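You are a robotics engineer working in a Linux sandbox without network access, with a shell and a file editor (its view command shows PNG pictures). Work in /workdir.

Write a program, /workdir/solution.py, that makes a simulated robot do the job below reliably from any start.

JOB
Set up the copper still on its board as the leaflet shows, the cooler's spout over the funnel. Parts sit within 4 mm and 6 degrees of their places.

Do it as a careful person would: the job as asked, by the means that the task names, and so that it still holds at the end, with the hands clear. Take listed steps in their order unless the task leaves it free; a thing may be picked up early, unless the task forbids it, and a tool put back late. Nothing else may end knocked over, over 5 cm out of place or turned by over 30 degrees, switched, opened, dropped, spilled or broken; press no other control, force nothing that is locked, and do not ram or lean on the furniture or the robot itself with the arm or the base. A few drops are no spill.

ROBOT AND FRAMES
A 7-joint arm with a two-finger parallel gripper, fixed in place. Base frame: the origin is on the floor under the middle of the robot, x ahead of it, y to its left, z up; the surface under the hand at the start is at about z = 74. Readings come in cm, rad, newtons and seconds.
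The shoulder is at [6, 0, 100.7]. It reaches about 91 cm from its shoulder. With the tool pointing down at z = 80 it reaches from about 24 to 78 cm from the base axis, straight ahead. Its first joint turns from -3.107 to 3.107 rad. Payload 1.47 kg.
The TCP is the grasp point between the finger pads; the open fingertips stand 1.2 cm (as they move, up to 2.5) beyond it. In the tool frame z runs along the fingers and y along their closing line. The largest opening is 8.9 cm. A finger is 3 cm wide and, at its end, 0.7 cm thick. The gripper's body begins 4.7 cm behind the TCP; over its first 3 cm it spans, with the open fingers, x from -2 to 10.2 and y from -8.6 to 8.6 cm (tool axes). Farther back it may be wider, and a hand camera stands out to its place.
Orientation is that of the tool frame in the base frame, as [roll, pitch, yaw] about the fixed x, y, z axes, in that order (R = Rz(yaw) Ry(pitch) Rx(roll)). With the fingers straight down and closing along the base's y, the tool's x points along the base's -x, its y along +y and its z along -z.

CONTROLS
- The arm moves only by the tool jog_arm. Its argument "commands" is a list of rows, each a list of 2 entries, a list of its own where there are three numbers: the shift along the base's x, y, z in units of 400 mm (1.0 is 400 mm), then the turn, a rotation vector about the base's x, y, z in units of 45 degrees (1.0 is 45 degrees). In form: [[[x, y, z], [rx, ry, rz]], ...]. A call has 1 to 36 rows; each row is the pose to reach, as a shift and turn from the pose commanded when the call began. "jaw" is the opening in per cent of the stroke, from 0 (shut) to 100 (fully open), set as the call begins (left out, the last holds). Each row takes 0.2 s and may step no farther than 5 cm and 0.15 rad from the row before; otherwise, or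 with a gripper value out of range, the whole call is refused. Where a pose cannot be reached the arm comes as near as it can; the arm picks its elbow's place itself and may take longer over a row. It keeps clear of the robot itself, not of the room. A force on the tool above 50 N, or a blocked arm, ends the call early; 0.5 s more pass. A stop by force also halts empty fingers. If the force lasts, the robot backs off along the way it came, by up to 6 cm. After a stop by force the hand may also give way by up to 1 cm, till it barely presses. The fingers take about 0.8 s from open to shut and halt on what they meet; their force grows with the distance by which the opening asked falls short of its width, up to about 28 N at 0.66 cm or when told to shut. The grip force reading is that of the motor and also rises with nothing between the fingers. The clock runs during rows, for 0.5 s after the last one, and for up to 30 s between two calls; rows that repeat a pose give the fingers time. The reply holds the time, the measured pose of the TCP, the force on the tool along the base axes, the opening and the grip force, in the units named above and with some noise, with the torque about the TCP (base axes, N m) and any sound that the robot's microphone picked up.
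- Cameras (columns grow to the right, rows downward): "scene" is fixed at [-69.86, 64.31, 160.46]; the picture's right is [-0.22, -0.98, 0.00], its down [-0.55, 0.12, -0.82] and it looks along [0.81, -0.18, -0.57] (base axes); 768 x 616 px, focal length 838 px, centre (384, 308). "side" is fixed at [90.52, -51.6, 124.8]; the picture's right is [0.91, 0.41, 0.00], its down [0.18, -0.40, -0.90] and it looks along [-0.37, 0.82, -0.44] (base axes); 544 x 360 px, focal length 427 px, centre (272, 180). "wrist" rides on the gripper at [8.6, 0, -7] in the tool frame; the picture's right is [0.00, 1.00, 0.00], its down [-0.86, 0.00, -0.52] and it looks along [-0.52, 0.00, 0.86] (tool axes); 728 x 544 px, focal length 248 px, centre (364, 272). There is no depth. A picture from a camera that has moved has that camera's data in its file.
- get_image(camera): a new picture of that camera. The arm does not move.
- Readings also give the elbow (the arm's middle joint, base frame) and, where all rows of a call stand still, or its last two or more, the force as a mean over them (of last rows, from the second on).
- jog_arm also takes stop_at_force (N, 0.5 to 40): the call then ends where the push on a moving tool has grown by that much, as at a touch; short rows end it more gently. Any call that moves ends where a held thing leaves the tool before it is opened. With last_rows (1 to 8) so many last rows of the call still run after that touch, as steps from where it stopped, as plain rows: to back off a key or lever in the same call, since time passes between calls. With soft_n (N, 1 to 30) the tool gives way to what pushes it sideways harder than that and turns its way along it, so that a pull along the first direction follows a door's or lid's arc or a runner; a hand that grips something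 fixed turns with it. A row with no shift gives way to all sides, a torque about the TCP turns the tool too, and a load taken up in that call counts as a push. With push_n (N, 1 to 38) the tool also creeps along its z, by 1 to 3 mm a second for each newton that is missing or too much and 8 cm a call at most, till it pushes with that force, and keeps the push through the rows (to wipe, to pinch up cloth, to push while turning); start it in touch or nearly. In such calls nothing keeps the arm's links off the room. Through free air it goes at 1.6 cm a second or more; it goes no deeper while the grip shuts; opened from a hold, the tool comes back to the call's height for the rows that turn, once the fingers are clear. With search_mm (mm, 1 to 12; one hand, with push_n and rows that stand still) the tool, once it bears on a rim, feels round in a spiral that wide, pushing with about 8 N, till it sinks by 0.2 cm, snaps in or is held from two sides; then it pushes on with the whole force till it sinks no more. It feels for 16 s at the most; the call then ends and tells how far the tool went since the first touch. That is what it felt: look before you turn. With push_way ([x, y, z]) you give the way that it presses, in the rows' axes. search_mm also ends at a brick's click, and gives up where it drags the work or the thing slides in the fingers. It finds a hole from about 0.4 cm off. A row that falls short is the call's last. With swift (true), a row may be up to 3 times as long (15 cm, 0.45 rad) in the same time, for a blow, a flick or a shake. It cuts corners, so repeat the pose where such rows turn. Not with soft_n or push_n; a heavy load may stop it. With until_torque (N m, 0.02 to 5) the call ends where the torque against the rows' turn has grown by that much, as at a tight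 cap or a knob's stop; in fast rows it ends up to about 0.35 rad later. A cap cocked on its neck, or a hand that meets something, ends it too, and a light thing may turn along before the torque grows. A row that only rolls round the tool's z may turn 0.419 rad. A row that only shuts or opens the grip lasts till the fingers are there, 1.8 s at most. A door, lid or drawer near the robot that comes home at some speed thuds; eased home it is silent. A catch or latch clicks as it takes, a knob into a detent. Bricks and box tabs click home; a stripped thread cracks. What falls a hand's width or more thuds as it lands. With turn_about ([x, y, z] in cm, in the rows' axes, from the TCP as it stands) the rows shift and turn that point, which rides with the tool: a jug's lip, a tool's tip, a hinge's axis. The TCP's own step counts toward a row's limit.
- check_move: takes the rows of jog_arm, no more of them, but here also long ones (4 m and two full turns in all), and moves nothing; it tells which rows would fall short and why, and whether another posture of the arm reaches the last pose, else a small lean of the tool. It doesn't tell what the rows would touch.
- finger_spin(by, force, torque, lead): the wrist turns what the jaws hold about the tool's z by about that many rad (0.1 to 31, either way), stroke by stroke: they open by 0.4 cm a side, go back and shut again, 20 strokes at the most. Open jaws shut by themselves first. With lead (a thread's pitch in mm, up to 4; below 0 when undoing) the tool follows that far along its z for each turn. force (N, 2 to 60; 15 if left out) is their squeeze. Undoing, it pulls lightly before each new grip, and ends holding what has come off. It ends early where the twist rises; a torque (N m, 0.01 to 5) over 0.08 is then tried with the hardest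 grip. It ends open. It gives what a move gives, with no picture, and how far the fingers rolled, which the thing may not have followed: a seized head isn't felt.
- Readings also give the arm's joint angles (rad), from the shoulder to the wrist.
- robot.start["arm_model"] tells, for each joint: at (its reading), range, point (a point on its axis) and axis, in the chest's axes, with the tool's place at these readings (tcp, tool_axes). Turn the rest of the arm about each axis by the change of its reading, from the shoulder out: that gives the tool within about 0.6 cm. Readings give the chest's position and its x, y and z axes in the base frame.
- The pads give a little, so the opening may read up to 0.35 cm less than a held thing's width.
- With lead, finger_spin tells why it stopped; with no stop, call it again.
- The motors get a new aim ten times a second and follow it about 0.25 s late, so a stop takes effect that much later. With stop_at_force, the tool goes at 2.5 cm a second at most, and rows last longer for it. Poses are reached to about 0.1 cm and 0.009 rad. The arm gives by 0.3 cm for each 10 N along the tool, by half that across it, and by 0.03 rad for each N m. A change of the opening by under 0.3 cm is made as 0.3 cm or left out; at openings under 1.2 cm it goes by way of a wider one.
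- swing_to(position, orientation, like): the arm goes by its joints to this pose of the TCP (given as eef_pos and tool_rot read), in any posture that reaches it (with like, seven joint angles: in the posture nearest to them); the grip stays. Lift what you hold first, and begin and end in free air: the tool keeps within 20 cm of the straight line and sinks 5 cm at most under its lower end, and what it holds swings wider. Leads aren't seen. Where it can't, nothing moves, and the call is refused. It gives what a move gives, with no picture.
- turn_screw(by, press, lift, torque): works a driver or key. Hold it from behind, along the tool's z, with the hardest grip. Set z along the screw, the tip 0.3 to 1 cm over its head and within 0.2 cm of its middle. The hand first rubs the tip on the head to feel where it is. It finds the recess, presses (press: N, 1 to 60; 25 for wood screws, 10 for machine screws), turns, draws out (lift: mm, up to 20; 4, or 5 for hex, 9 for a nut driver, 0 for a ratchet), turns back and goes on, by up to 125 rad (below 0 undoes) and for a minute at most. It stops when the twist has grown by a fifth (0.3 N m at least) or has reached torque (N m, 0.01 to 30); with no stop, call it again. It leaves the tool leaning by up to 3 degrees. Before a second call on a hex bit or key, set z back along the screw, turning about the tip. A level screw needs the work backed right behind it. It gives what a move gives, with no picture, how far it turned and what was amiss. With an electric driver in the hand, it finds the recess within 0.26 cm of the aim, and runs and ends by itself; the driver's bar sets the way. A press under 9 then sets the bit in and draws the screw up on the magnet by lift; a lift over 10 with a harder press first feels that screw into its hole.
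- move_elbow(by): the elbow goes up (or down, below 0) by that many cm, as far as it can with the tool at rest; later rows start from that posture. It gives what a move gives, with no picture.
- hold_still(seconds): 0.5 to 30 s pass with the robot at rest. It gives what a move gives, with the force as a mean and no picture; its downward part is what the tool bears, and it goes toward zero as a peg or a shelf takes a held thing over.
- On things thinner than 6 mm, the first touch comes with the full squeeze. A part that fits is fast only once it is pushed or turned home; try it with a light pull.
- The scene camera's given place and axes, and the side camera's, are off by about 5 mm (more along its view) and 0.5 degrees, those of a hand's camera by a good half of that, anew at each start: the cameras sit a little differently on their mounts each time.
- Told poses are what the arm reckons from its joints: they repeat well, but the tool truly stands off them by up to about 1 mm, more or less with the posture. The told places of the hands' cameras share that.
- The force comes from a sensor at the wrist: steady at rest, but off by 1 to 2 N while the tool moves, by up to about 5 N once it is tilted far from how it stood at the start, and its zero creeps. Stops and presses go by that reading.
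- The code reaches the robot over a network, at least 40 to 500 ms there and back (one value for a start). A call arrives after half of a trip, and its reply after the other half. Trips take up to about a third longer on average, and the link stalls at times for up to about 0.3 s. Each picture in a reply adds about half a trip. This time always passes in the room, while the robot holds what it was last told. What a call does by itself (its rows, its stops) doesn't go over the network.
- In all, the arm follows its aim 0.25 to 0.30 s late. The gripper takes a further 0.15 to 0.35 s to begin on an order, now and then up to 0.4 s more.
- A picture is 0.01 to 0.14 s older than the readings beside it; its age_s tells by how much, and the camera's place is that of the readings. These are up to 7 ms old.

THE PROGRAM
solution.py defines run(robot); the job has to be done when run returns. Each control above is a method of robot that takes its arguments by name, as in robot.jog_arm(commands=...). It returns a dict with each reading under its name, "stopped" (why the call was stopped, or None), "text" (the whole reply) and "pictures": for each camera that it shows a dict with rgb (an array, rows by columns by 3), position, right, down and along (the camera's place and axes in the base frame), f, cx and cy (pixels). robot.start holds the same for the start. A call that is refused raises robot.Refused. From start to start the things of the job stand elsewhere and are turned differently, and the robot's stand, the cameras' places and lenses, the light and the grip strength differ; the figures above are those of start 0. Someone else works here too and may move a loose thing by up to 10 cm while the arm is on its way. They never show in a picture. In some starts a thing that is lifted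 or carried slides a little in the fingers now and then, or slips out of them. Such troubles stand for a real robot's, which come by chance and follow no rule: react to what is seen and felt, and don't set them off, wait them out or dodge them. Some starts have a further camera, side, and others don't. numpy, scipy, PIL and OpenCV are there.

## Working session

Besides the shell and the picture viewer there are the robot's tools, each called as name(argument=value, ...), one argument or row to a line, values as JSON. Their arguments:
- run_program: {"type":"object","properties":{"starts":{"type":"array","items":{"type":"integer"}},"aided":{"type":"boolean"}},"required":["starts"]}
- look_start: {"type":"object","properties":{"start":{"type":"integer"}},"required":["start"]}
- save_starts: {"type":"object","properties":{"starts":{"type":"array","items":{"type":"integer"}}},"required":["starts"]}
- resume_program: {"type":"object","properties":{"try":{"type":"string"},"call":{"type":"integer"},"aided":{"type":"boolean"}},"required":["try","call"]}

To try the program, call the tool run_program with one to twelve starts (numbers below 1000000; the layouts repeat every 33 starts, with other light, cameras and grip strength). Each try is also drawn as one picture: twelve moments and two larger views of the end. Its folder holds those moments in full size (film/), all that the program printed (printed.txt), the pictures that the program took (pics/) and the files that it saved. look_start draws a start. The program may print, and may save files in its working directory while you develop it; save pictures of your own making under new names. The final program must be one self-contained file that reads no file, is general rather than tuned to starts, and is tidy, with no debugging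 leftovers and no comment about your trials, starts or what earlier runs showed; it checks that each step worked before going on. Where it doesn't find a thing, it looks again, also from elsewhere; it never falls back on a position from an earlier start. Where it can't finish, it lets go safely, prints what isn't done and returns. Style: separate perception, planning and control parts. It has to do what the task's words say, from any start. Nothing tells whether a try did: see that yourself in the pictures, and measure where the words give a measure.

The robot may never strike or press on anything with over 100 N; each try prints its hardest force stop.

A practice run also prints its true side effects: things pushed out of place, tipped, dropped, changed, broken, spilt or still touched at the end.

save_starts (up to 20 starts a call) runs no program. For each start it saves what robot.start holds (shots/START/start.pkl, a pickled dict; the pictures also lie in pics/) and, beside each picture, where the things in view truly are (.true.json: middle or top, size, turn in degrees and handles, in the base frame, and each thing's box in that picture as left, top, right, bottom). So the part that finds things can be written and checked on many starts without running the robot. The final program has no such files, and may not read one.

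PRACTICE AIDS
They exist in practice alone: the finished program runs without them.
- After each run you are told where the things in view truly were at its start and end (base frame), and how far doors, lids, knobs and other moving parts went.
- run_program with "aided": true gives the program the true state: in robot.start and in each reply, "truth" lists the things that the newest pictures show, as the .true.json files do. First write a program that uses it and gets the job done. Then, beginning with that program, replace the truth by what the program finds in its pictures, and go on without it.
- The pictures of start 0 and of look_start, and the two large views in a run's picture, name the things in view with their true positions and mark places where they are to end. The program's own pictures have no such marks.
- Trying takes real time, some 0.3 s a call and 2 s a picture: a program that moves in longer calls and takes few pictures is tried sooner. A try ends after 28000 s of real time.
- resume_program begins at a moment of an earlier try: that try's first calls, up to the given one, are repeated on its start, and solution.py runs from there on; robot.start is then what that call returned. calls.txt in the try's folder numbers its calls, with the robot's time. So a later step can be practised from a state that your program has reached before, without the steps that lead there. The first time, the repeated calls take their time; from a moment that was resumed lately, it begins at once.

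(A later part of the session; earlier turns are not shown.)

```bash
cd /workdir; cat src/a_head.py src/b_shapes.py
```

```text
"""Sets up the copper still on its board, in the order of the leaflet.

Lengths are in cm and angles in rad. A pose is a 4 x 4 matrix; a part's own frame has its
origin in the middle of its foot and z along its axis. The file has five sections: geometry,
the parts, perception, planning and control.
"""
from dataclasses import dataclass
from functools import cached_property

import cv2
import numpy as np
from scipy.ndimage import maximum_filter
from scipy.spatial.transform import Rotation

# ======================================================================================
# Geometry
# ======================================================================================

UP = np.array([0.0, 0.0, 1.0])
BENCH = 74.0


def rot_x(a):
    c, s = np.cos(a), np.sin(a)
    return np.array([[1, 0, 0], [0, c, -s], [0, s, c]])


def rot_y(a):
    c, s = np.cos(a), np.sin(a)
    return np.array([[c, 0, s], [0, 1, 0], [-s, 0, c]])


def rot_z(a):
    c, s = np.cos(a), np.sin(a)
    return np.array([[c, -s, 0], [s, c, 0], [0, 0, 1]])


def rot_of(vector):
    return cv2.Rodrigues(np.asarray(vector, float))[0]


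def vector_of(rotation):
    return Rotation.from_matrix(rotation).as_rotvec()


def pose(place=(0, 0, 0), rotation=None):
    result = np.eye(4)
    result[:3, 3] = place
    if rotation is not None:
        result[:3, :3] = rotation
    return result


def poses(places, rotations):
    result = np.tile(np.eye(4), (len(places), 1, 1))
    result[:, :3, 3], result[:, :3, :3] = places, rotations
    return result


def inverse(frame):
    back = frame[:3, :3].T
    return pose(-back @ frame[:3, 3], back)


def apply(frame, points):
    return np.asarray(points, float) @ frame[:3, :3].T + frame[:3, 3]


def apply_each(frames, points):
    """The same points in each of many frames."""
    return points @ frames[..., :3, :3].swapaxes(-1, -2) + frames[..., None, :3, 3]


def shifted(frames, by):
    result = np.array(frames) + np.zeros(np.shape(by)[:-1] + (1, 1))
    result[..., :3, 3] += by
    return result


def turned(frame, rotation, pivot):
    """The frame after a turn about a point, both given in the outer frame."""
    return pose(pivot + rotation @ (frame[:3, 3] - pivot), rotation @ frame[:3, :3])


def unit(vectors):
    return vectors / np.maximum(np.linalg.norm(vectors, axis=-1, keepdims=True), 1e-9)


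def wrap(angle, period=2 * np.pi):
    return (angle + period / 2) % period - period / 2


def heading(vector):
    return float(np.arctan2(vector[1], vector[0]))


def yaw_of(frame):
    return heading(frame[:3, 0])


def lean_of(frame):
    return float(np.arccos(np.clip(frame[2, 2], -1, 1)))


def rotation_between(a, b):
    axis = np.cross(a, b)
    return rot_of(unit(axis) * np.arctan2(np.linalg.norm(axis), a @ b))


def spread(count):
    """Evenly spaced fractions strictly between 0 and 1."""
    count = max(1, int(round(count)))
    return (np.arange(count) + 0.5) / count


def grid(*axes):
    return np.stack(np.meshgrid(*axes, indexing='ij'), -1).reshape(-1, len(axes))


def steps(reach, step):
    count = int(round(reach / step))
    return np.arange(-count, count + 1) * step


def circle(radius, height, count):
    a = 2 * np.pi * spread(count)
    return np.c_[radius * np.cos(a), radius * np.sin(a), np.full(len(a), height)]


class Lathe:
    """A turned solid. Its profile runs up the outside and back down the inside.

    A profile point is (radius, height, colour of the face that follows[, 'edge']).
    """

    CELL = 0.02

    def __init__(self, profile, at=(0, 0, 0), outlined=True, opaque=True):
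        self.rz = np.array([p[:2] for p in profile], float)
        self.colours = [p[2] for p in profile]
        self.creases = [p[:2] for p in profile if len(p) > 3]
        self.at = np.array(at, float)
        self.outlined, self.opaque = outlined, opaque
        self.steps = np.roll(self.rz, -1, 0) - self.rz
        self.normals = unit(self.steps[:, ::-1] * [1, -1])
        raster = np.zeros((self.rz.max(0)[::-1] / self.CELL).astype(int) + 4, np.uint8)
        cv2.fillPoly(raster, [np.round((self.rz / self.CELL + [0, 1]) * 16).astype(np.int32)], 1, shift=4)
        outside, inside = (cv2.distanceTransform(r, cv2.DIST_L2, cv2.DIST_MASK_PRECISE) for r in (1 - raster, raster))
        self.raster = (outside - np.maximum(inside - 1, 0)) * self.CELL

    def distance(self, points):
        p = points - self.at
        col = (np.hypot(p[..., 0], p[..., 1]) / self.CELL + 0.5).astype(int)
        row = (p[..., 2] / self.CELL + 1.5).astype(int)
        rows, cols = self.raster.shape
        near_row, near_col = np.clip(row, 0, rows - 1), np.minimum(col, cols - 1)
        within = self.raster[near_row, near_col]
        return np.where(within < 0, within, np.hypot(within, self.CELL * np.hypot(row - near_row, col - near_col)))

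    def edges(self, eye, spacing):
        points, tangents = [np.zeros((0, 3))], [np.zeros((0, 3))]
        for radius, height in self.creases:
            ring = circle(radius, height, max(8, 2 * np.pi * radius / spacing))
            points.append(ring)
            tangents.append(np.c_[-ring[:, 1], ring[:, 0], 0 * ring[:, 0]] / radius)
        if self.outlined:
            p, t = self._contour(eye - self.at, spacing)
            points.append(p)
            tangents.append(t)
        return np.vstack(points) + self.at, np.vstack(tangents)

    def _contour(self, eye, spacing):
        """Where the line of sight grazes the rounded outside."""
        top = int(np.argmax(self.rz[:, 1]))
        faces = [i for i in range(top) if self.steps[i, 1] > 0.05]
        normals = self.normals[faces]
        ends = []
        for k, i in enumerate(faces):
            pair = []
            for j in (k - 1, k + 1):
                smooth = 0 <= j < len(faces) and abs(faces[j] - i) == 1 and normals[j] @ normals[k] > 0.85
                pair.append(unit(normals[j] + normals[k]) if smooth else normals[k])
            ends.append(pair)
        share = np.linspace(0, 1, 25)[None, :, None]
        ends = np.array(ends)
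        normal = ends[:, :1] * (1 - share) + ends[:, 1:] * share
        r, z = np.moveaxis(self.rz[faces][:, None] + self.steps[faces][:, None] * share, -1, 0)
        cosine = (normal[..., 0] * r - normal[..., 1] * (eye[2] - z)) / (
            normal[..., 0] * max(np.hypot(eye[0], eye[1]), 1e-3))
        grazed = np.abs(cosine) < 1
        points, tangents = [], []
        for side in (-1, 1):
            a = heading(eye) + side * np.arccos(np.clip(cosine, -1, 1))
            curve = np.stack([r * np.cos(a), r * np.sin(a), z], -1)
            length = np.linalg.norm(np.diff(curve, axis=1), axis=-1) * (grazed[:, 1:] & grazed[:, :-1])
            count = np.floor(np.cumsum(length) / spacing + 0.5)
            chosen = (np.diff(count, prepend=0) > 0).reshape(length.shape)
            outward = np.stack([normal[..., 0] * np.cos(a), normal[..., 0] * np.sin(a), normal[..., 1]], -1)
            points.append(curve[:, 1:][chosen])
            tangents.append(unit(np.cross(outward[:, 1:][chosen], points[-1] - eye)))
        return np.vstack(points), np.vstack(tangents)

    def skin(self, spacing):
        for start, step, normal, colour in zip(self.rz, self.steps, self.normals, self.colours):
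            if colour:
                for share in spread(np.linalg.norm(step) / spacing):
                    radius, height = start + share * step
                    ring = circle(radius, height, max(3, 2 * np.pi * radius / spacing))
                    yield ring + self.at, ring * [1, 1, 0] / radius * normal[0] + UP * normal[1], colour


class Tube:
    """A round tube along a line of points."""

    opaque = False

    def __init__(self, line, radius, colour):
        self.line, self.radius, self.colour = np.array(line, float), radius, colour

    def distance(self, points):
        nearest = np.full(points.shape[:-1], np.inf)
        for start, step in zip(self.line, np.diff(self.line, axis=0)):
            share = np.clip((points - start) @ step / (step @ step), 0, 1)
            nearest = np.minimum(nearest, np.linalg.norm(points - start - share[..., None] * step, axis=-1))
        return nearest - self.radius

    def _axis(self, spacing):
        steps = np.diff(self.line, axis=0)
        run = np.r_[0, np.cumsum(np.linalg.norm(steps, axis=1))]
        at = spread(run[-1] / spacing) * run[-1]
        index = np.searchsorted(run, at) - 1
        along = unit(steps)[index]
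        return self.line[index] + along * (at - run[index])[:, None], along

    def edges(self, eye, spacing):
        axis, along = self._axis(spacing)
        side = self.radius * unit(np.cross(along, axis - eye))
        return np.vstack([axis + side, axis - side]), np.vstack([along, along])

    def skin(self, spacing):
        axis, along = self._axis(spacing)
        first = unit(np.cross(along, [0.01, 1, 0.01]))
        for normal in (first, -first, np.cross(along, first), -np.cross(along, first)):
            yield axis + self.radius * normal, normal, self.colour


class Block:
    """A box, given by two opposite corners and a turn about the origin.

    `edged` names the edges that show in a picture: 'all', 'top' or 'upright'.
    """

    opaque = True

    def __init__(self, low, high, colour, edged='all', rotation=np.eye(3)):
        self.low, self.size = np.array(low, float), np.subtract(high, low)
        self.colour, self.edged, self.rotation = colour, edged, rotation

    def distance(self, points):
        beyond = np.abs(points @ self.rotation - self.low - self.size / 2) - self.size / 2
        return np.linalg.norm(np.maximum(beyond, 0), axis=-1) + np.minimum(beyond.max(-1), 0)

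    def _point(self, shares):
        return (self.low + self.size * shares) @ self.rotation.T

    def edges(self, eye, spacing):
        points, tangents = [], []
        for axis in {'all': (0, 1, 2), 'top': (0, 1), 'upright': (2,)}[self.edged]:
            share = spread(self.size[axis] / spacing)
            for corner in ((0, 1), (1, 1)) if self.edged == 'top' else ((0, 0), (0, 1), (1, 0), (1, 1)):
                points.append(self._point(np.insert(np.tile(np.array(corner, float), (len(share), 1)), axis, share, 1)))
                tangents.append(np.tile(self.rotation[:, axis], (len(share), 1)))
        return np.vstack(points), np.vstack(tangents)

    def skin(self, spacing):
        for axis in range(3):
            flat = grid(*[spread(self.size[k] / spacing) for k in range(3) if k != axis])
            for side in (0, 1):
                normal = self.rotation[:, axis] * (2 * side - 1)
                yield self._point(np.insert(flat, axis, side, 1)), np.tile(normal, (len(flat), 1)), self.colour


class Shape:
    """The solids of one thing, and what an eye sees of them."""

    def __init__(self, *solids):
        self.solids = solids
        self._skins = {}
        points = self.skin(0.5)[0]
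        self.middle = (points.min(0) + points.max(0)) / 2
        self.size = float(np.linalg.norm(points - self.middle, axis=1).max()) + 0.2
        self.grain = max(float(np.sqrt(len(points) / 1600)), 0.24)

    def skin(self, spacing):
        """Points spread over the surface, with their normals and colour names."""
        if spacing not in self._skins:
            patches = [patch for solid in self.solids for patch in solid.skin(spacing)]
            self._skins[spacing] = (np.vstack([p[0] for p in patches]), np.vstack([p[1] for p in patches]),
                                    np.concatenate([[p[2]] * len(p[0]) for p in patches]))
        return self._skins[spacing]

    def distance(self, points):
        return np.min([solid.distance(points) for solid in self.solids], axis=0)

    @cached_property
    def body_and_limbs(self):
        """The round solids and the others, as two shapes."""
        return [Shape(*[solid for solid in self.solids if isinstance(solid, Lathe) == kind]) for kind in (True, False)]

    def marks(self, frames):
        """Numbers that differ between two poses by about as far as the shape's points do."""
        return np.concatenate([apply_each(frames, self.middle[None])[..., 0, :],
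                               0.6 * self.size * frames[..., :3, 0], 0.4 * self.size * frames[..., :3, 2]], axis=-1)

    def hides(self, points, eye, step=0.12):
        """For each point, whether the shape lies between it and the eye."""
        sight = unit(eye - points)
        closest = ((self.middle - points) * sight).sum(1)
        miss = np.linalg.norm(points + closest[:, None] * sight - self.middle, axis=1)
        near = np.flatnonzero((miss < self.size) & (closest > -self.size))
        hidden = np.zeros(len(points), bool)
        if len(near):
            first = np.maximum(closest[near] - self.size, 0.1)
            run = first[:, None] + np.arange(0, 2 * self.size, max(step, self.size / 60))
            probes = points[near, None] + run[..., None] * sight[near, None]
            for solid in self.solids:
                if solid.opaque:
                    hidden[near] |= (solid.distance(probes) < -0.015).any(1)
        return hidden

    def outline(self, eye, spacing):
        """The visible edge points and their tangents."""
        found = [solid.edges(eye, spacing) for solid in self.solids]
        points, tangents = np.vstack([f[0] for f in found]), np.vstack([f[1] for f in found])
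        seen = ~self.hides(points, eye)
        return points[seen], tangents[seen]

    def faces(self, eye, spacing):
        """The visible skin points and their colour names."""
        points, normals, colours = self.skin(spacing)
        facing = (normals * unit(eye - points)).sum(1)
        chosen = np.flatnonzero(facing > 0.1 + 0.9 * (np.arange(len(points)) * 0.618 % 1) ** 2)
        chosen = chosen[~self.hides(points[chosen], eye, 0.2)]
        return points[chosen], colours[chosen]


# ======================================================================================
# The parts
# ======================================================================================

E = 'edge'
LEGS = np.radians([45, 135, 225, 315])


def board_ring(along, inner, outer):
    return Lathe([(inner - 0.15, 1.6, None), (outer, 1.6, None), (outer, 2.2, 'brass', E), (inner, 2.2, None, E)],
                 at=(along, 0, 0), outlined=False)


def rack_hole(along, radius):
    return Lathe([(0, 1.5, None), (radius, 1.5, None), (radius, 1.6, None, E), (0, 1.6, None)], at=(along, 0, 0), outlined=False)


SHAPES = {
    'board': Shape(Block((-20, -7.5, 0), (20, 7.5, 1.55), 'wood', 'top'),
                   board_ring(-12.5, 5.85, 6.2), board_ring(-12.5, 2.75, 3.1),
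                   board_ring(7.0, 4.2, 4.58), board_ring(15.7, 2.75, 3.1)),
    'burner': Shape(Lathe([
        (0, 0, 'brass'), (2.5, 0, 'brass', E), (2.5, 2.5, 'brass'), (2.45, 2.75, 'brass'), (2.25, 3.05, 'brass'),
        (1.7, 3.45, 'brass'), (1.2, 3.65, 'brass'), (1.2, 4.2, 'brass', E), (0.9, 4.2, None, E), (0.7, 3.8, None),
        (0.7, 2.5, None), (0, 2.5, None)])),
    'wick': Shape(Lathe([
        (0, 0, 'brass'), (0.6, 0, 'brass', E), (0.6, 1.4, 'brass'), (1.1, 1.4, 'brass', E), (1.1, 2.4, 'brass', E),
        (0.42, 2.6, 'white', E), (0.45, 3.3, 'white', E), (0.32, 3.5, 'white', E), (0, 3.5, None)])),
    'stand': Shape(
        Lathe([(4.88, 0, None, E), (5.6, 0, 'iron', E), (5.6, 0.6, 'iron', E), (4.88, 0.6, 'iron', E)], outlined=False),
        Lathe([(4.0, 7.2, None, E), (5.6, 7.2, 'iron', E), (5.6, 7.8, 'iron', E), (4.15, 7.8, 'iron', E), (4.0, 7.6, 'iron')],
              outlined=False),
        *[Block((4.92, -0.45, 0.6), (5.5, 0.45, 7.2), 'iron', 'upright', rot_z(a)) for a in LEGS]),
    'dish': Shape(Lathe([
        (0, 0, 'clay'), (3.9, 0, 'clay'), (3.9, 0.6, 'clay'), (5.6, 0.6, 'clay'), (5.8, 0.9, 'clay'), (5.8, 2.0, 'clay', E),
        (5.37, 2.0, 'clay', E), (4.7, 1.0, 'clay', E), (0, 1.0, None)])),
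    'pot': Shape(Lathe([
        (0, 0, 'copper'), (4.2, 0, 'copper'), (5.27, 1.3, 'copper'), (5.8, 2.9, 'copper'), (5.8, 3.5, 'copper'), (5.6, 4.45, 'copper'),
        (4.6, 6.0, 'copper'), (2.9, 7.1, 'copper', E), (2.9, 8.4, 'copper', E), (2.65, 8.4, 'lining', E),
        (2.55, 6.9, 'lining'), (0, 6.9, None)])),
    'column': Shape(Lathe([
        (1.97, 0, 'copper'), (2.3, 0, 'copper', E), (2.5, 0.3, 'copper'), (2.5, 1.1, 'copper'), (2.9, 1.15, 'copper', E),
        (2.9, 5.8, 'copper', E), (2.65, 5.8, 'lining', E), (2.55, 1.65, 'lining'), (1.97, 1.65, 'lining')])),
    'basket': Shape(Lathe([
        (0, 0, 'steel'), (2.45, 0, 'steel', E), (2.45, 2.65, 'lavender', E), (0.3, 2.65, 'steel'), (0.3, 4.55, 'steel'),
        (0.7, 4.6, 'steel', E), (0.7, 5.8, 'steel', E), (0.5, 6.0, 'steel', E), (0, 6.0, None)])),
    'helmet': Shape(Lathe([
        (0, 0, 'copper'), (2.35, 0, 'copper', E), (2.5, 0.3, 'copper'), (2.5, 1.1, 'copper'), (2.88, 1.1, 'copper'),
        (2.88, 1.65, 'copper'), (3.42, 2.5, 'copper'), (3.6, 3.25, 'copper'), (3.37, 4.1, 'copper'), (2.55, 5.05, 'copper'),
        (1.15, 5.9, 'copper', E), (1.15, 7.4, 'copper', E), (0.9, 7.4, 'lining', E), (0.72, 7.0, 'lining'),
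        (0.72, 5.45, 'lining'), (0, 5.45, None)])),
    'flask': Shape(Lathe([
        (0, 0, 'glass'), (2.3, 0, 'glass'), (2.5, 0.3, 'glass'), (2.52, 0.8, 'lavender', E), (2.52, 2.2, 'glass', E),
        (2.4, 2.9, 'glass'), (1.2, 4.3, 'glass'), (1.2, 5.6, 'glass', E), (0.9, 5.6, 'glass', E), (0.9, 4.3, 'glass'),
        (0, 4.3, None)])),
    'funnel': Shape(Lathe([
        (0.4, 0, 'white'), (0.82, 0, 'white', E), (0.82, 1.5, None), (1.2, 1.5, 'white'), (2.2, 3.0, 'white', E), (2.2, 3.8, 'white', E),
        (1.88, 3.8, 'white', E), (1.88, 3.2, 'white'), (0.45, 1.55, None)])),
    'pedestal': Shape(Lathe([
        (0, 0, 'beech'), (4.0, 0, 'beech', E), (4.0, 1.0, 'beech', E), (2.4, 1.8, 'beech'), (2.1, 2.2, 'beech'),
        (2.1, 7.0, 'beech'), (2.5, 7.4, 'beech'), (4.0, 8.1, 'beech', E), (4.0, 9.2, 'beech', E), (3.22, 9.2, 'beech', E),
        (2.92, 8.5, 'beech'), (0, 8.5, None)])),
    'bucket': Shape(
        Lathe([(0, 0, 'copper'), (2.8, 0, 'copper'), (2.8, 0.6, 'copper'), (3.96, 0.68, 'copper', E),
               (4.6, 8.6, 'copper', E), (4.28, 8.6, 'lining', E), (3.65, 1.0, 'lining'), (0, 1.0, None)]),
        Tube([(4.1, 0, 2.2), (8.2, 0, 2.15), (8.8, 0, 1.5), (8.75, 0, 0.5)], 0.35, 'brass')),
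    'coil': Shape(
        Lathe([(0, 0, 'copper'), (3.55, 0, 'copper', E), (3.55, 0.4, 'copper', E), (0, 0.4, None)], outlined=False),
        Lathe([(2.25, 0.5, None), (3.0, 0.5, 'copper'), (3.0, 6.3, 'copper'), (2.25, 6.3, 'copper')], outlined=False),
        Lathe([(0, 0.4, None), (0.5, 0.4, 'copper'), (0.5, 9.2, None), (1.15, 9.7, 'brass', E), (1.15, 11.6, 'brass', E),
               (0.9, 11.6, 'brass', E), (0.72, 11.2, None), (0.72, 9.8, None), (0, 9.8, None)])),
    'pipe': Shape(
        Tube([(-8.7, 0, 8.87), (-3.5, 0, 10.6), (4.2, 0, 8.92), (8.7, 0, 6.45), (9.73, 0, 4.5), (9.75, 0, 1.7)], 0.6, 'copper'),
        Lathe([(0, 5.8, None), (0.6, 5.8, None), (0.6, 7.0, None), (1.15, 7.0, 'brass'), (1.15, 7.3, 'brass', E), (1.0, 7.3, 'brass'), (1.0, 10.6, 'brass', E),
               (0.55, 10.6, None, E), (0.5, 9.0, None), (0, 9.0, None)], at=(-9.75, 0, 0)),
        Lathe([(0, 0, None), (0.6, 0, None), (0.6, 1.2, None), (1.15, 1.2, 'brass', E), (1.15, 1.65, 'brass', E), (0, 1.65, None)], at=(9.75, 0, 0), outlined=False)),
    'thermometer': Shape(Lathe([
        (0, 0, 'steel'), (0.38, 0, 'steel'), (0.38, 1.6, 'steel'), (0.75, 1.6, 'steel'), (0.75, 2.4, 'steel'),
        (1.6, 2.4, 'steel', E), (1.6, 3.5, 'steel', E), (1.42, 3.53, 'white', E), (0, 3.53, None)])),
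    'cradle': Shape(Block((-8.1, -1.6, -0.4), (8.3, 1.6, 0.4), 'oak', 'top'),
                    Block((-11.4, -1.6, -0.4), (-8.1, 1.6, 7.0), 'oak'),
                    Block((8.3, -1.6, -0.4), (11.5, 1.6, 1.2), 'oak', 'top')),
    'rack': Shape(Block((-7.5, -2, 0), (7.5, 2, 1.6), 'oak', 'top'), rack_hole(-5, 0.7), rack_hole(0, 0.42), rack_hole(5, 0.9)),
    'leaflet': Shape(Block((-21.1, 0, -0.2), (21.1, 30.0, 0.1), 'paper', 'top', rot_x(np.radians(60.5)))),
}

# Mean and spread of log(red / green), log(blue / green) and log(brightness), less those of the bench.
COLOURS = {
    'bench': ((0.0, 0.0, -0.1), (0.035, 0.035, 0.3)),
    'beech': ((0.25, -0.45, 0.38), (0.07, 0.08, 0.35)),
    'brass': ((0.25, -0.65, -0.4), (0.13, 0.28, 0.55)),
    'clay': ((0.49, -0.37, 0.15), (0.07, 0.08, 0.3)),
    'copper': ((0.54, -0.45, -0.7), (0.2, 0.27, 0.55)),
    'glass': ((-0.07, 0.1, -0.4), (0.08, 0.08, 0.35)),
    'iron': ((0.04, -0.01, -0.8), (0.05, 0.05, 0.28)),
    'lavender': ((0.13, 0.29, 0.0), (0.06, 0.1, 0.45)),
    'lining': ((0.28, -0.17, -0.95), (0.17, 0.14, 0.45)),
    'oak': ((0.4, -0.38, -0.15), (0.06, 0.09, 0.38)),
    'paper': ((0.04, -0.07, 0.7), (0.07, 0.09, 0.3)),
    'steel': ((0.0, 0.0, -0.3), (0.06, 0.06, 0.6)),
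    'white': ((0.03, -0.05, 0.62), (0.06, 0.08, 0.35)),
    'wood': ((0.43, -0.37, -0.5), (0.07, 0.11, 0.3)),
}

SPINS = 24


@dataclass
class Grip:
    """Where a part is held: the pads, `width` apart, bear along the line `band` between them.

    `fold` tells how many turns about its axis leave the part the same, `spins` at how many it can be
    taken, `rolls` how the hand may lean sideways. A band off the axis means that the fingers pinch a
    wall. With `deeper`, they go on by up to that much, until they touch.
    """
    width: float
    band: tuple
    fold: int = SPINS
    spins: int = SPINS
    rolls: tuple = (0,)
    roll_axis: tuple = (1, 0, 0)
    deeper: float = 0.0

    @property
    def pinch(self):
        return self.band[0][1] != 0


def across(radius, low, high):
    return Grip(2 * radius, ((0, 0, low), (0, 0, high)))


@dataclass
class Step:
    """One step of the leaflet: `part` is lowered by `entry` into its place on `base`.

    `place` is given in the board's frame. `play` is how far the part can be off its base's axis.
    """
    part: str
    base: str
    place: tuple
    entry: float
    grip: Grip
    play: float = 0.0


STILL, COOLER, RECEIVER = -12.5, 7.0, 15.7
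STEPS = [
    Step('burner', 'board', (STILL, 0, 1.6), 0.6, across(2.5, 0.3, 2.5)),
    Step('wick', 'burner', (STILL, 0, 4.4), 1.4, across(1.1, 1.4, 2.4)),
    Step('stand', 'board', (STILL, 0, 1.6), 6.3, Grip(1.9, ((0, 4.65, 7.2), (0, 4.65, 7.8)), fold=4)),
    Step('dish', 'stand', (STILL, 0, 8.8), 0.6, Grip(1.15, ((0, 5.1, 0.88), (0, 5.62, 1.9)), rolls=(-0.47,), deeper=0.5)),
    Step('pot', 'dish', (STILL, 0, 9.8), 1.0, across(2.95, 7.1, 8.4), play=0.2),
    Step('column', 'pot', (STILL, 0, 17.0), 1.1, across(2.9, 1.2, 5.8)),
    Step('basket', 'column', (STILL, 0, 18.6), 4.2, across(0.7, 4.6, 5.8)),
    Step('helmet', 'column', (STILL, 0, 21.6), 3.0, across(1.15, 5.9, 7.4)),
    Step('flask', 'board', (RECEIVER, 0, 1.6), 0.6, across(1.2, 4.3, 5.6)),
    Step('funnel', 'flask', (RECEIVER, 0, 5.7), 1.5, across(2.2, 3.0, 3.8)),
    Step('pedestal', 'board', (COOLER, 0, 1.6), 0.6, across(4.0, 8.1, 9.2)),
    Step('bucket', 'pedestal', (COOLER, 0, 10.2), 0.6, Grip(0.7, ((0, 4.2, 6.0), (0, 4.4, 8.6)), fold=1, rolls=(-0.08,))),
    Step('coil', 'bucket', (COOLER, 0, 11.3), 7.6, across(1.15, 9.7, 11.6)),
    Step('pipe', 'helmet', ((STILL + COOLER) / 2, 0, 21.7), 1.2,
         Grip(1.2, ((-2.6, 0, 10.4), (1.4, 0, 9.53)), fold=1, spins=1,
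              rolls=tuple(np.radians([0, 15, -15, 30, -30, 45, -45])), roll_axis=(0.977, 0, -0.213))),
    Step('thermometer', 'pipe', (STILL, 0, 30.75), 1.6, across(1.6, 2.4, 3.5)),
]
STEP_OF = {step.part: step for step in STEPS}


def has_yaw(name):
    return name not in STEP_OF or STEP_OF[name].grip.fold < SPINS


def rests_of(name):
    """The poses in which a part can lie on a level top when it is not upright."""
    points = SHAPES[name].skin(0.25)[0]
    leans = np.radians(np.arange(-180 * has_yaw(name), 182, 2))
    ups = np.c_[0 * leans, np.sin(leans), np.cos(leans)]
    heights = -(points @ ups.T).min(0)
    found = []
    for shift in (0, -0.4, 0.4):
        weight_height = heights + ups @ (points.mean(0) + shift * UP)
        for index in np.flatnonzero(maximum_filter(-weight_height, 9, mode='mirror') == -weight_height):
            if all(abs(wrap(leans[index] - other)) > 0.2 for other in [0, *leans[found]]):
                found.append(index)
    return [pose(heights[index] * UP, rot_x(leans[index])) for index in found]
```

```bash
cd /workdir; cat src/c_hand.py src/d_see.py
```

```text
# ======================================================================================
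# The robot
# ======================================================================================

FULL_OPENING = 8.88
PAD_HALF_WIDTH = 1.5
PAD_LENGTH = 3.6
CAMERA_PLACE = np.array([8.6, 0.0, -7.0])
CAMERA_SIGHT = np.array([-0.516, 0.0, 0.857])
DOWN = np.diag([1.0, -1.0, -1.0])

SHOULDER = np.array([6.0, 0.0, 100.7])
LINKS = np.array([[0, 0, 0], [0, 0, 0], [0, 0, 29.3], [5.25, 0, 0], [-7.75, 0, 34.25], [0, 0, 0], [-7.6, 0, 9.7]])
FLANGE_TO_TCP = 15.0
JOINT_LOW = np.array([-2.95, -1.9, -2.9, 0.52, -2.9, -1.55, -2.95])
JOINT_HIGH = np.array([2.95, 1.95, 2.9, 3.1, 2.9, 3.0, 2.95])


def fingertip(opening):
    """How far beyond the TCP the fingers end; they swing on links as they close."""
    return float(np.sqrt(5.5 ** 2 - (opening / 2 - 0.9) ** 2) - 3.0)


def prism(half_width, outline):
    """The corners of a plate whose outline is given in the tool's y and z."""
    return np.array([(x, y, z) for x in (-half_width, half_width) for y, z in outline])


def finger_outlines(opening):
    """One finger and its links, as seen along the tool's x."""
    y, z = opening / 2, fingertip(opening)
    return ([(y, z), (y + 0.7, z), (y + 1.25, z - PAD_LENGTH), (y, z - PAD_LENGTH)],
            [(y - 0.1, z - PAD_LENGTH), (y + 1.7, z - 3.7), (y + 4.2, z - 6.6), (y + 4.2, z - 8.0),
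             (4.0, -9.5), (1.0, -7.0), (max(y - 1.2, 0), z - 4.8)])


def finger_solids(opening):
    """Both fingers and their links, each solid as a set of corners."""
    return [prism(PAD_HALF_WIDTH, outline) * [1, side, 1] for side in (-1, 1) for outline in finger_outlines(opening)]


def along_outline(outline, spacing):
    corners = np.array(outline, float)
    return np.vstack([np.linspace(a, b, int(np.ceil(np.linalg.norm(b - a) / spacing)), endpoint=False)
                      for a, b in zip(corners, np.roll(corners, -1, 0))])


def finger_points(opening, links=True):
    """Points on the fingers' surface, in the tool frame."""
    finger, link = finger_outlines(opening)
    points = [(x, y, z) for x in (-1.5, -0.5, 0.5, 1.5) for y, z in along_outline(finger, 0.95)]
    if links:
        points += [(x, y, z) for x in (-1.5, 0, 1.5) for y, z in along_outline(link, 1.6)]
    return np.vstack([points, np.multiply(points, [1, -1, 1])])


def box_points(low, high, spacing=1.6):
    points = grid(*[np.linspace(a, b, int(np.ceil((b - a) / spacing)) + 1) for a, b in zip(low, high)])
    return points[(np.isclose(points, low) | np.isclose(points, high)).any(1)]


BODY_POINTS = np.vstack([box_points((-2.6, -5.1, -10), (2.6, 5.1, -4.7), 1.8), box_points((-5.7, -2, -12), (-3, 2, -8), 2.0),
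                         box_points((7.5, -1.5, -10), (10.9, 1.5, -5.8), 1.7), box_points((4, -1.5, -13), (8, 1.5, -10), 3.0)])


def forward(joints):
    """For rows of joint angles: the tool's pose, and a point on and the axis of each joint."""
    rotation = np.tile(np.eye(3), (len(joints), 1, 1))
    place = np.tile(SHOULDER, (len(joints), 1))
    points, axes = [], []
    for index, link in enumerate(LINKS):
        place = place + rotation @ link
        a, b, about = (2, 0, 1) if index % 2 else (0, 1, 2)
        cos, sin = np.cos(joints[:, index, None]), np.sin(joints[:, index, None])
        first, second = rotation[:, :, a].copy(), rotation[:, :, b].copy()
        rotation[:, :, a], rotation[:, :, b] = cos * first + sin * second, cos * second - sin * first
        points.append(place)
        axes.append(rotation[:, :, about].copy())
    tools = poses(place + FLANGE_TO_TCP * rotation[:, :, 2], rotation * [-1, -1, 1])
    return tools, np.stack(points, 1), np.stack(axes, 1)


def arm_spheres(joints):
    """Spheres that enclose the arm behind the gripper: their middles for each row, and their radii."""
    _, points, axes = forward(joints)
    elbow, wrist, flange = points[:, 3], points[:, 5], points[:, 6]
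    spheres = [(flange + along * axes[:, 6], 4.6) for along in (3, -1, -5, -9)]
    spheres += [(wrist + aside * axes[:, 5], 5.2) for aside in (-4.5, 0, 4.5)]
    spheres += [(wrist - back * axes[:, 4] + aside * axes[:, 5], 5.0) for back in (6, 12) for aside in (-3, 3)]
    spheres += [(wrist - back * axes[:, 4], 5.2) for back in (17, 22, 27)]
    spheres += [(elbow + aside * axes[:, 3], 7.5) for aside in (-4, 4)]
    spheres += [((elbow + wrist - 27 * axes[:, 4]) / 2, 7.0), ((elbow + 2 * points[:, 2] + SHOULDER) / 4, 7.5)]
    return np.stack([s[0] for s in spheres], 1), np.array([s[1] for s in spheres])


def solve_joints(tools, joints, rounds, ease=np.ones(7)):
    """Moves rows of joint angles toward the tool poses by least squares; also tells which got there."""
    for remaining in range(rounds, -1, -1):
        now, points, axes = forward(joints)
        turn = vector_of(tools[:, :3, :3] @ now[:, :3, :3].swapaxes(1, 2))
        error = np.c_[(tools[:, :3, 3] - now[:, :3, 3]) / 30, turn]
        reached = np.linalg.norm(error, axis=1) < 0.003
        if reached.all() or not remaining:
            return joints, reached
        motion = np.concatenate([np.cross(axes, now[:, None, :3, 3] - points) / 30, axes], 2) * ease[:, None]
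        step = (motion @ np.linalg.solve(motion.swapaxes(1, 2) @ motion + 0.002 * np.eye(6), error[..., None]))[..., 0] * ease
        joints = np.clip(joints + step / np.maximum(1, np.abs(step).max(1, keepdims=True) / 0.4), JOINT_LOW, JOINT_HIGH)


def usual_joints(tools):
    """Joint angles for the tool poses with the elbow up; also tells which poses are in reach."""
    offset = tools[:, :3, 3] - 12 * tools[:, :3, 2] - SHOULDER
    joints = np.tile([0, 0.3, 0, 1.6, 0, 1.1, 0], (len(tools), 1))
    joints[:, 0] = np.arctan2(offset[:, 1], offset[:, 0])
    rest = forward(joints)[0][:, :3, :3].swapaxes(1, 2) @ tools[:, :3, :3]
    joints[:, 6] = np.arctan2(rest[:, 1, 0] - rest[:, 0, 1], rest[:, 0, 0] + rest[:, 1, 1])
    return solve_joints(tools, joints, 24, np.array([1, 1, 0.25, 1, 1, 1, 1]))


def joints_along(tools, start):
    """The joint angles with which the arm follows a path, or None where it cannot."""
    track = [np.asarray(start, float)[None]]
    for tool in tools:
        joints, reached = solve_joints(tool[None], track[-1], 12)
        if not reached[0] or np.abs(joints - track[-1]).max() > 0.5:
            return None
        track.append(joints)
    return np.vstack(track[1:])


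def to_polar(tool):
    """A tool pose as seen from the shoulder: bearing, distance, height, twist and two angles of lean."""
    offset = tool[:3, 3] - SHOULDER
    attitude = rot_z(-heading(offset)) @ tool[:3, :3] @ DOWN
    lean = rotation_between(UP, attitude[:, 2])
    twist = yaw_of(lean.T @ attitude)
    return np.r_[heading(offset), np.hypot(*offset[:2]), tool[2, 3], twist, (rot_z(-twist) @ vector_of(lean))[:2]]


def from_polar(polar):
    bearing, distance, height, twist, *lean = polar
    place = np.r_[SHOULDER[:2] + distance * np.array([np.cos(bearing), np.sin(bearing)]), height]
    return pose(place, rot_z(bearing + twist) @ rot_of([*lean, 0]) @ DOWN)


# ======================================================================================
# Perception
# ======================================================================================

ORIENTATIONS = 8


class Mount:
    """How a camera truly sits, as a correction in its own axes to where it is said to be."""

    def __init__(self, nominal=None):
        self.nominal = nominal
        self.error = np.zeros(6)

    def matrix(self):
        return pose(self.error[:3], rot_of(self.error[3:]))


def camera_pose(raw):
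    return pose(raw['position'], Rotation.from_matrix(np.c_[raw['right'], raw['down'], raw['along']]).as_matrix())


class Picture:
    """One camera picture. `tool` and `opening` are given for the camera on the hand."""

    def __init__(self, raw, mount, tool=None, opening=None):
        self.rgb = np.asarray(raw['rgb'], np.uint8)
        self.told = camera_pose(raw) if tool is None else tool @ mount.nominal
        self.focal = float(raw['f'])
        self.centre = np.array([raw['cx'], raw['cy']]) - 0.5
        self.mount, self.tool = mount, tool
        self.usable = np.zeros(self.rgb.shape[:2], np.uint8)
        self.usable[3:-3, 3:-3] = 1
        if tool is not None:
            self._mask_hand(opening)
        self.smooth = cv2.GaussianBlur(self.rgb.astype(np.float32), (0, 0), 0.7)
        self._gradients()
        self._cache = {}

    @property
    def frame(self):
        return self.told @ self.mount.matrix()

    @property
    def eye(self):
        return self.frame[:3, 3]

    def project(self, points):
        local = apply(inverse(self.frame), points)
        return self.centre + self.focal * local[..., :2] / np.maximum(local[..., 2:], 0.5)

    def flow(self, points):
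        """Pixels moved per cm that each point moves, as (point, picture axis, room axis)."""
        frame = self.frame
        local = apply(inverse(frame), points)
        depth = np.maximum(local[:, 2], 0.5)[:, None, None]
        return self.focal / depth * (frame[:3, :2].T - local[:, :2, None] / depth * frame[:3, 2])

    def pixels(self, uv):
        """Flat indices of the pixels at uv; what lies outside gets a pixel of the unusable border."""
        rows, cols = self.usable.shape
        return (np.clip(uv[..., 1] + 0.5, 0, rows - 1).astype(np.int32) * cols
                + np.clip(uv[..., 0] + 0.5, 0, cols - 1).astype(np.int32))

    def shows(self, points):
        return self.usable.ravel()[self.pixels(self.project(points))] > 0

    def _mask_hand(self, opening):
        hand = np.zeros_like(self.usable)
        body = prism(2.4, [(-5.1, -4.7), (5.1, -4.7), (5.1, -7.5), (-5.1, -7.5)])
        for corners in finger_solids(opening) + [body]:
            uv = np.round(self.project(apply(self.tool, corners))).astype(np.int32)
            cv2.fillConvexPoly(hand, cv2.convexHull(uv), 1)
        self.usable[cv2.dilate(hand, np.ones((9, 9), np.uint8)) > 0] = 0

    def _gradients(self):
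        gx, gy = (cv2.Sobel(self.smooth, -1, *d, ksize=3) / 8 for d in ((1, 0), (0, 1)))
        self.tensor = np.dstack([(gx * gx).sum(2), (gx * gy).sum(2), (gy * gy).sum(2)])
        energy = np.sqrt(self.tensor[::3, ::3, 0] + self.tensor[::3, ::3, 2])
        self.grain = max(float(np.percentile(energy[self.usable[::3, ::3] > 0], 30)), 0.7)

    def edge_strength(self, tensor, normal):
        """From 0 to 1: how clearly the gradients show an edge with this normal."""
        nx, ny = normal[..., 0], normal[..., 1]
        across = tensor[..., 0] * nx * nx + 2 * tensor[..., 1] * nx * ny + tensor[..., 2] * ny * ny
        along = tensor[..., 0] + tensor[..., 2] - across
        clear = np.sqrt(np.maximum(across, 0)) - 1.5 * np.sqrt(np.maximum(along, 0)) - 0.3 * self.grain
        clear = np.maximum(clear, 0)
        return clear / (clear + 2.5 * self.grain)

    def likeness(self, colour):
        """For each pixel, from -127 to 127: how much it looks like this colour and unlike the bench."""
        if 'colours' not in self._cache:
            logs = np.log(self.smooth.reshape(-1, 3) + 6)
            features = logs @ np.float32([[1, 0, 1 / 3], [-1, -1, 1 / 3], [0, 1, 1 / 3]])
            sample = features[::7][self.usable.ravel()[::7] > 0]
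            grey = sample[np.abs(sample[:, :2]).max(1) < 0.22]
            features -= np.median(grey if len(grey) else sample, axis=0)
            near = {name: np.exp(-0.5 * (((features - np.float32(mean)) / np.float32(width)) ** 2).sum(1))
                    for name, (mean, width) in COLOURS.items()}
            rival = {name: 0.03 + 0.8 * near['bench'] * (name != 'bench') for name in near}
            self._cache['colours'] = {name: (254 * value / (value + rival[name]) - 127).astype(np.int8) for name, value in near.items()}
        return self._cache['colours'][colour]

    def edge_maps(self, slack):
        """Edge strength for each orientation, widened by `slack` pixels."""
        if ('edges', slack) not in self._cache:
            maps = []
            for a in np.arange(ORIENTATIONS) * np.pi / ORIENTATIONS:
                strength = self.edge_strength(self.tensor, np.array([np.cos(a), np.sin(a)], np.float32))
                strength = (255 * strength * self.usable).astype(np.uint8)
                if slack:
                    disc = cv2.getStructuringElement(cv2.MORPH_ELLIPSE, (2 * slack + 1,) * 2)
                    strength = cv2.blur(cv2.dilate(strength, disc), (3, 3))
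                maps.append(strength.ravel())
            self._cache['edges', slack] = np.array(maps)
        return self._cache['edges', slack]


def in_sight(picture, points, blockers):
    keep = picture.shows(points)
    for other, frame in blockers:
        back = inverse(frame)
        keep[keep] = ~other.hides(apply(back, points[keep]), apply(back, picture.eye))
    return keep


def colour_match(shape, frame, pictures, blockers=()):
    """From -1 to 1: how well the pictures show the thing's colours where it is thought to be."""
    values = [np.zeros(5)]
    for picture in pictures:
        points, colours = shape.faces(apply(inverse(frame), picture.eye), shape.grain)
        points = apply(frame, points)
        keep = in_sight(picture, points, blockers)
        pixels = picture.pixels(picture.project(points))
        values += [picture.likeness(colour)[pixels[keep & (colours == colour)]] for colour in set(colours)]
    return float(np.concatenate(values).mean() / 127)


def edge_points(picture, shape, frame, blockers, pixels_apart):
    """A thing's edge points that the picture shows and their tangents, in the thing's own frame."""
    distance = np.linalg.norm(apply(frame, shape.middle) - picture.eye)
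    spacing = max(pixels_apart * distance / picture.focal, shape.size / 40)
    points, tangents = shape.outline(apply(inverse(frame), picture.eye), spacing)
    keep = in_sight(picture, apply(frame, points), blockers)
    return points[keep], tangents[keep]


def visible_edges(picture, shape, frame, blockers=(), pixels_apart=3.0):
    """A thing's edge points that the picture shows, with their normals in the picture."""
    points, tangents = edge_points(picture, shape, frame, blockers, pixels_apart)
    points = apply(frame, points)
    along = unit(np.einsum('nij,nj->ni', picture.flow(points), tangents @ frame[:3, :3].T))
    return points, along[:, ::-1] * [1, -1]


def match_edges(picture, points, normals, reach):
    """For each point, the offset in pixels to the likeliest edge along its normal, and its strength."""
    if not len(points):
        return np.zeros(0), np.zeros(0)
    run = np.arange(-reach - 0.5, reach + 0.6, 0.5)
    uv = (picture.project(points)[:, None] + run[None, :, None] * normals[:, None]).astype(np.float32)
    tensor = cv2.remap(picture.tensor, uv[..., 0], uv[..., 1], cv2.INTER_CUBIC)
    nx, ny = normals[:, :1], normals[:, 1:]
    slope = np.sqrt(np.maximum(tensor[..., 0] * nx * nx + 2 * tensor[..., 1] * nx * ny + tensor[..., 2] * ny * ny, 0))
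    strength = picture.edge_strength(tensor, normals[:, None])[:, 1:-1]
    peak = (slope[:, 1:-1] >= slope[:, 2:]) & (slope[:, 1:-1] > slope[:, :-2])
    best = np.argmax(strength * peak * np.exp(-(run[1:-1] / reach) ** 2), axis=1)
    rows = np.arange(len(points))
    before, at, after = (slope[rows, best + k] for k in range(3))
    fraction = np.clip((after - before) / np.maximum(2 * (2 * at - before - after), 1e-6), -0.5, 0.5)
    return run[best + 1] + 0.5 * fraction, (strength * peak)[rows, best]


@dataclass
class Sighting:
    """A fitted pose. `support` is the share of the visible edges that were found where they belong."""
    frame: np.ndarray = None
    support: float = 0.0
    count: int = 0
    doubt: np.ndarray = None
    colour: float = 0.0

    @property
    def score(self):
        return self.support + 0.3 * self.colour


def edge_terms(picture, shape, frame, blockers, reach, pixels_apart=3.0):
    """Matched edge points, their pull (pixels per cm), their offsets and their weights."""
    points, normals = visible_edges(picture, shape, frame, blockers, pixels_apart)
    offsets, strength = match_edges(picture, points, normals, reach)
    pull = np.einsum('ni,nij->nj', normals, picture.flow(points))
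    return points, pull, offsets, strength


def robust_step(jacobian, offsets, strength, reach, stiffness, moved, rounds):
    """The change that best explains the offsets, with little heed to stray ones; and its normal matrix."""
    step = np.zeros(len(stiffness))
    for _ in range(rounds):
        weighted = jacobian.T * (strength ** 2 / (1 + ((offsets - jacobian @ step) / (0.3 * reach)) ** 2))
        normal = weighted @ jacobian + np.diag(stiffness)
        step = np.linalg.solve(normal, weighted @ offsets - stiffness * moved)
    return step, normal


def refine(shape, frame, pictures, freedom, blockers=(), axes=np.eye(3), pivot=None, reaches=(4, 3, 2, 1.5)):
    """Fits a pose to the edges in the pictures.

    `freedom` tells how far it may shift along the axes and turn about them; `pivot` is a point of the shape.
    """
    freedom = np.maximum(np.asarray(freedom, float), 1e-5)
    pivot = apply(frame, shape.middle if pivot is None else pivot)
    moved = np.zeros(6)
    for reach in reaches:
        terms = [edge_terms(picture, shape, frame, blockers, reach) for picture in pictures]
        points, pull, offsets, strength = (np.concatenate(t) for t in zip(*terms))
        jacobian = np.c_[pull @ axes, np.cross(points - pivot, pull) @ axes]
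        step, normal = robust_step(jacobian, offsets, strength, reach, freedom ** -2.0, moved, 6)
        moved += step
        frame = shifted(turned(frame, rot_of(axes @ step[3:]), pivot), axes @ step[:3])
        pivot = pivot + axes @ step[:3]
    found = (strength > 0.3) & (np.abs(offsets - jacobian @ step) < 1.0)
    return Sighting(frame, float(found.sum() / max(len(found), 20)), len(found), np.sqrt(np.diag(np.linalg.inv(normal))))


def edge_scores(shape, frame, pictures, options, blockers=(), slack=0):
    """For each of the poses near `frame`, the mean edge strength under the thing's outline."""
    total, count = np.zeros(len(options)), 10
    for picture in pictures:
        points, tangents = edge_points(picture, shape, frame, blockers, 3.0 + slack)
        uv = picture.project(apply_each(options, points))
        along = picture.project(apply_each(options, points + 0.1 * tangents)) - uv
        bins = np.round(np.arctan2(-along[..., 0], along[..., 1]) * ORIENTATIONS / np.pi).astype(int) % ORIENTATIONS
        total += picture.edge_maps(slack)[bins, picture.pixels(uv)].sum(1) / 255
        count += len(points)
    return total / count


def best_apart(places, scores, count, apart):
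    """The indices of the best scores whose places lie apart from each other."""
    scores, chosen = np.array(scores, float), []
    while len(chosen) < count and np.isfinite(scores).any():
        chosen.append(int(np.argmax(scores)))
        scores[np.linalg.norm(places - places[chosen[-1]], axis=1) < apart] = -np.inf
    return chosen


def track(shape, frame, pictures, options, freedom, blockers=(), **more):
    """The best fit of a thing that may have moved from `frame` to any of the poses `options`."""
    scores = edge_scores(shape, frame, pictures, options, blockers, slack=2)
    fits = [refine(shape, frame, pictures, freedom, blockers, **more)]
    marks = shape.marks(options)
    for index in best_apart(marks, scores, 2, 0.4):
        if all(np.linalg.norm(marks[index] - shape.marks(fit.frame)) > 0.2 for fit in fits):
            fits.append(refine(shape, options[index], pictures, freedom, blockers, **more))
    return max(fits, key=lambda fit: fit.support + 0.03 * (fit is fits[0]))


def swivel(shape, frame, pictures, reach, blockers=()):
    """The turn of a nearly round thing about its own axis at which its legs or spout fit the pictures best."""
    body, limbs = shape.body_and_limbs
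    turns = poses(np.zeros((17, 3)), [rot_z(a) for a in np.linspace(-0.14, 0.14, 17)])
    best = (0, frame)
    for angle in steps(reach, 0.28):
        base = frame @ pose(rotation=rot_z(angle))
        scores = sum(edge_scores(limbs, base, pictures, base @ turns, [*blockers, (body, frame)], slack) for slack in (0, 2))
        scores += 0.5 * colour_match(limbs, base @ turns[np.argmax(scores)], pictures, [(body, frame)])
        best = max(best, (scores.max(), base @ turns[np.argmax(scores)]), key=lambda option: option[0])
    return best[1]


def best_views(pictures, shape, frame, count=4):
    """The pictures that show the most of a thing."""
    points = apply(frame, shape.skin(2 * shape.grain)[0])
    return sorted(pictures, key=lambda picture: -picture.shows(points).mean() / np.linalg.norm(picture.eye - frame[:3, 3]))[:count]


def calibrate(things, pictures, mount, reaches=(7, 6, 5, 4, 3, 2, 1.5)):
    """Fits the camera's mount and the places of the standing things together; returns the places."""
    names = [name for name in things if lean_of(things[name]) < 0.05]
    views = {name: best_views(pictures, SHAPES[name], things[name], 8 if name == 'board' else 5) for name in names}
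    things = dict(things)
    stiffness = np.r_[[0.5 ** -2] * 3, [0.008 ** -2] * 3, np.ones(3 * len(names))]
    for reach in reaches:
        rows, offsets, strength = [], [], []
        for index, name in enumerate(names):
            frame = things[name]
            for picture in views[name]:
                points, pull, offset, clear = edge_terms(picture, SHAPES[name], frame, blockers_of(things, name), reach, 4.0)
                axes, row = picture.frame[:3, :3], np.zeros((len(points), len(stiffness)))
                row[:, :6] = np.c_[-pull @ axes, -np.cross(points - picture.eye, pull) @ axes]
                row[:, 6 + 3 * index:9 + 3 * index] = np.c_[pull[:, :2], np.cross(points - frame[:3, 3], pull)[:, 2] * has_yaw(name)]
                rows.append(row)
                offsets.append(offset)
                strength.append(clear * (0.3 if name == 'leaflet' else 1))
        moved = np.r_[mount.error, np.zeros(3 * len(names))]
        step = robust_step(np.vstack(rows), np.concatenate(offsets), np.concatenate(strength), reach, stiffness, moved, 8)[0]
        mount.error = mount.error + step[:6]
        for name, (x, y, yaw) in zip(names, step[6:].reshape(-1, 3)):
            things[name] = shifted(turned(things[name], rot_z(yaw), things[name][:3, 3]), [x, y, 0])
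    return things


def without(things, *names):
    return {name: frame for name, frame in things.items() if name not in names}


def blockers_of(things, name, frame=None):
    """The things that may hide a part of this one."""
    place = (things[name] if frame is None else frame)[:3, 3]
    return [(SHAPES[other], frame) for other, frame in things.items()
            if other not in (name, 'leaflet') and np.linalg.norm(frame[:2, 3] - place[:2]) < SHAPES[name].size + SHAPES[other].size + 12]
```

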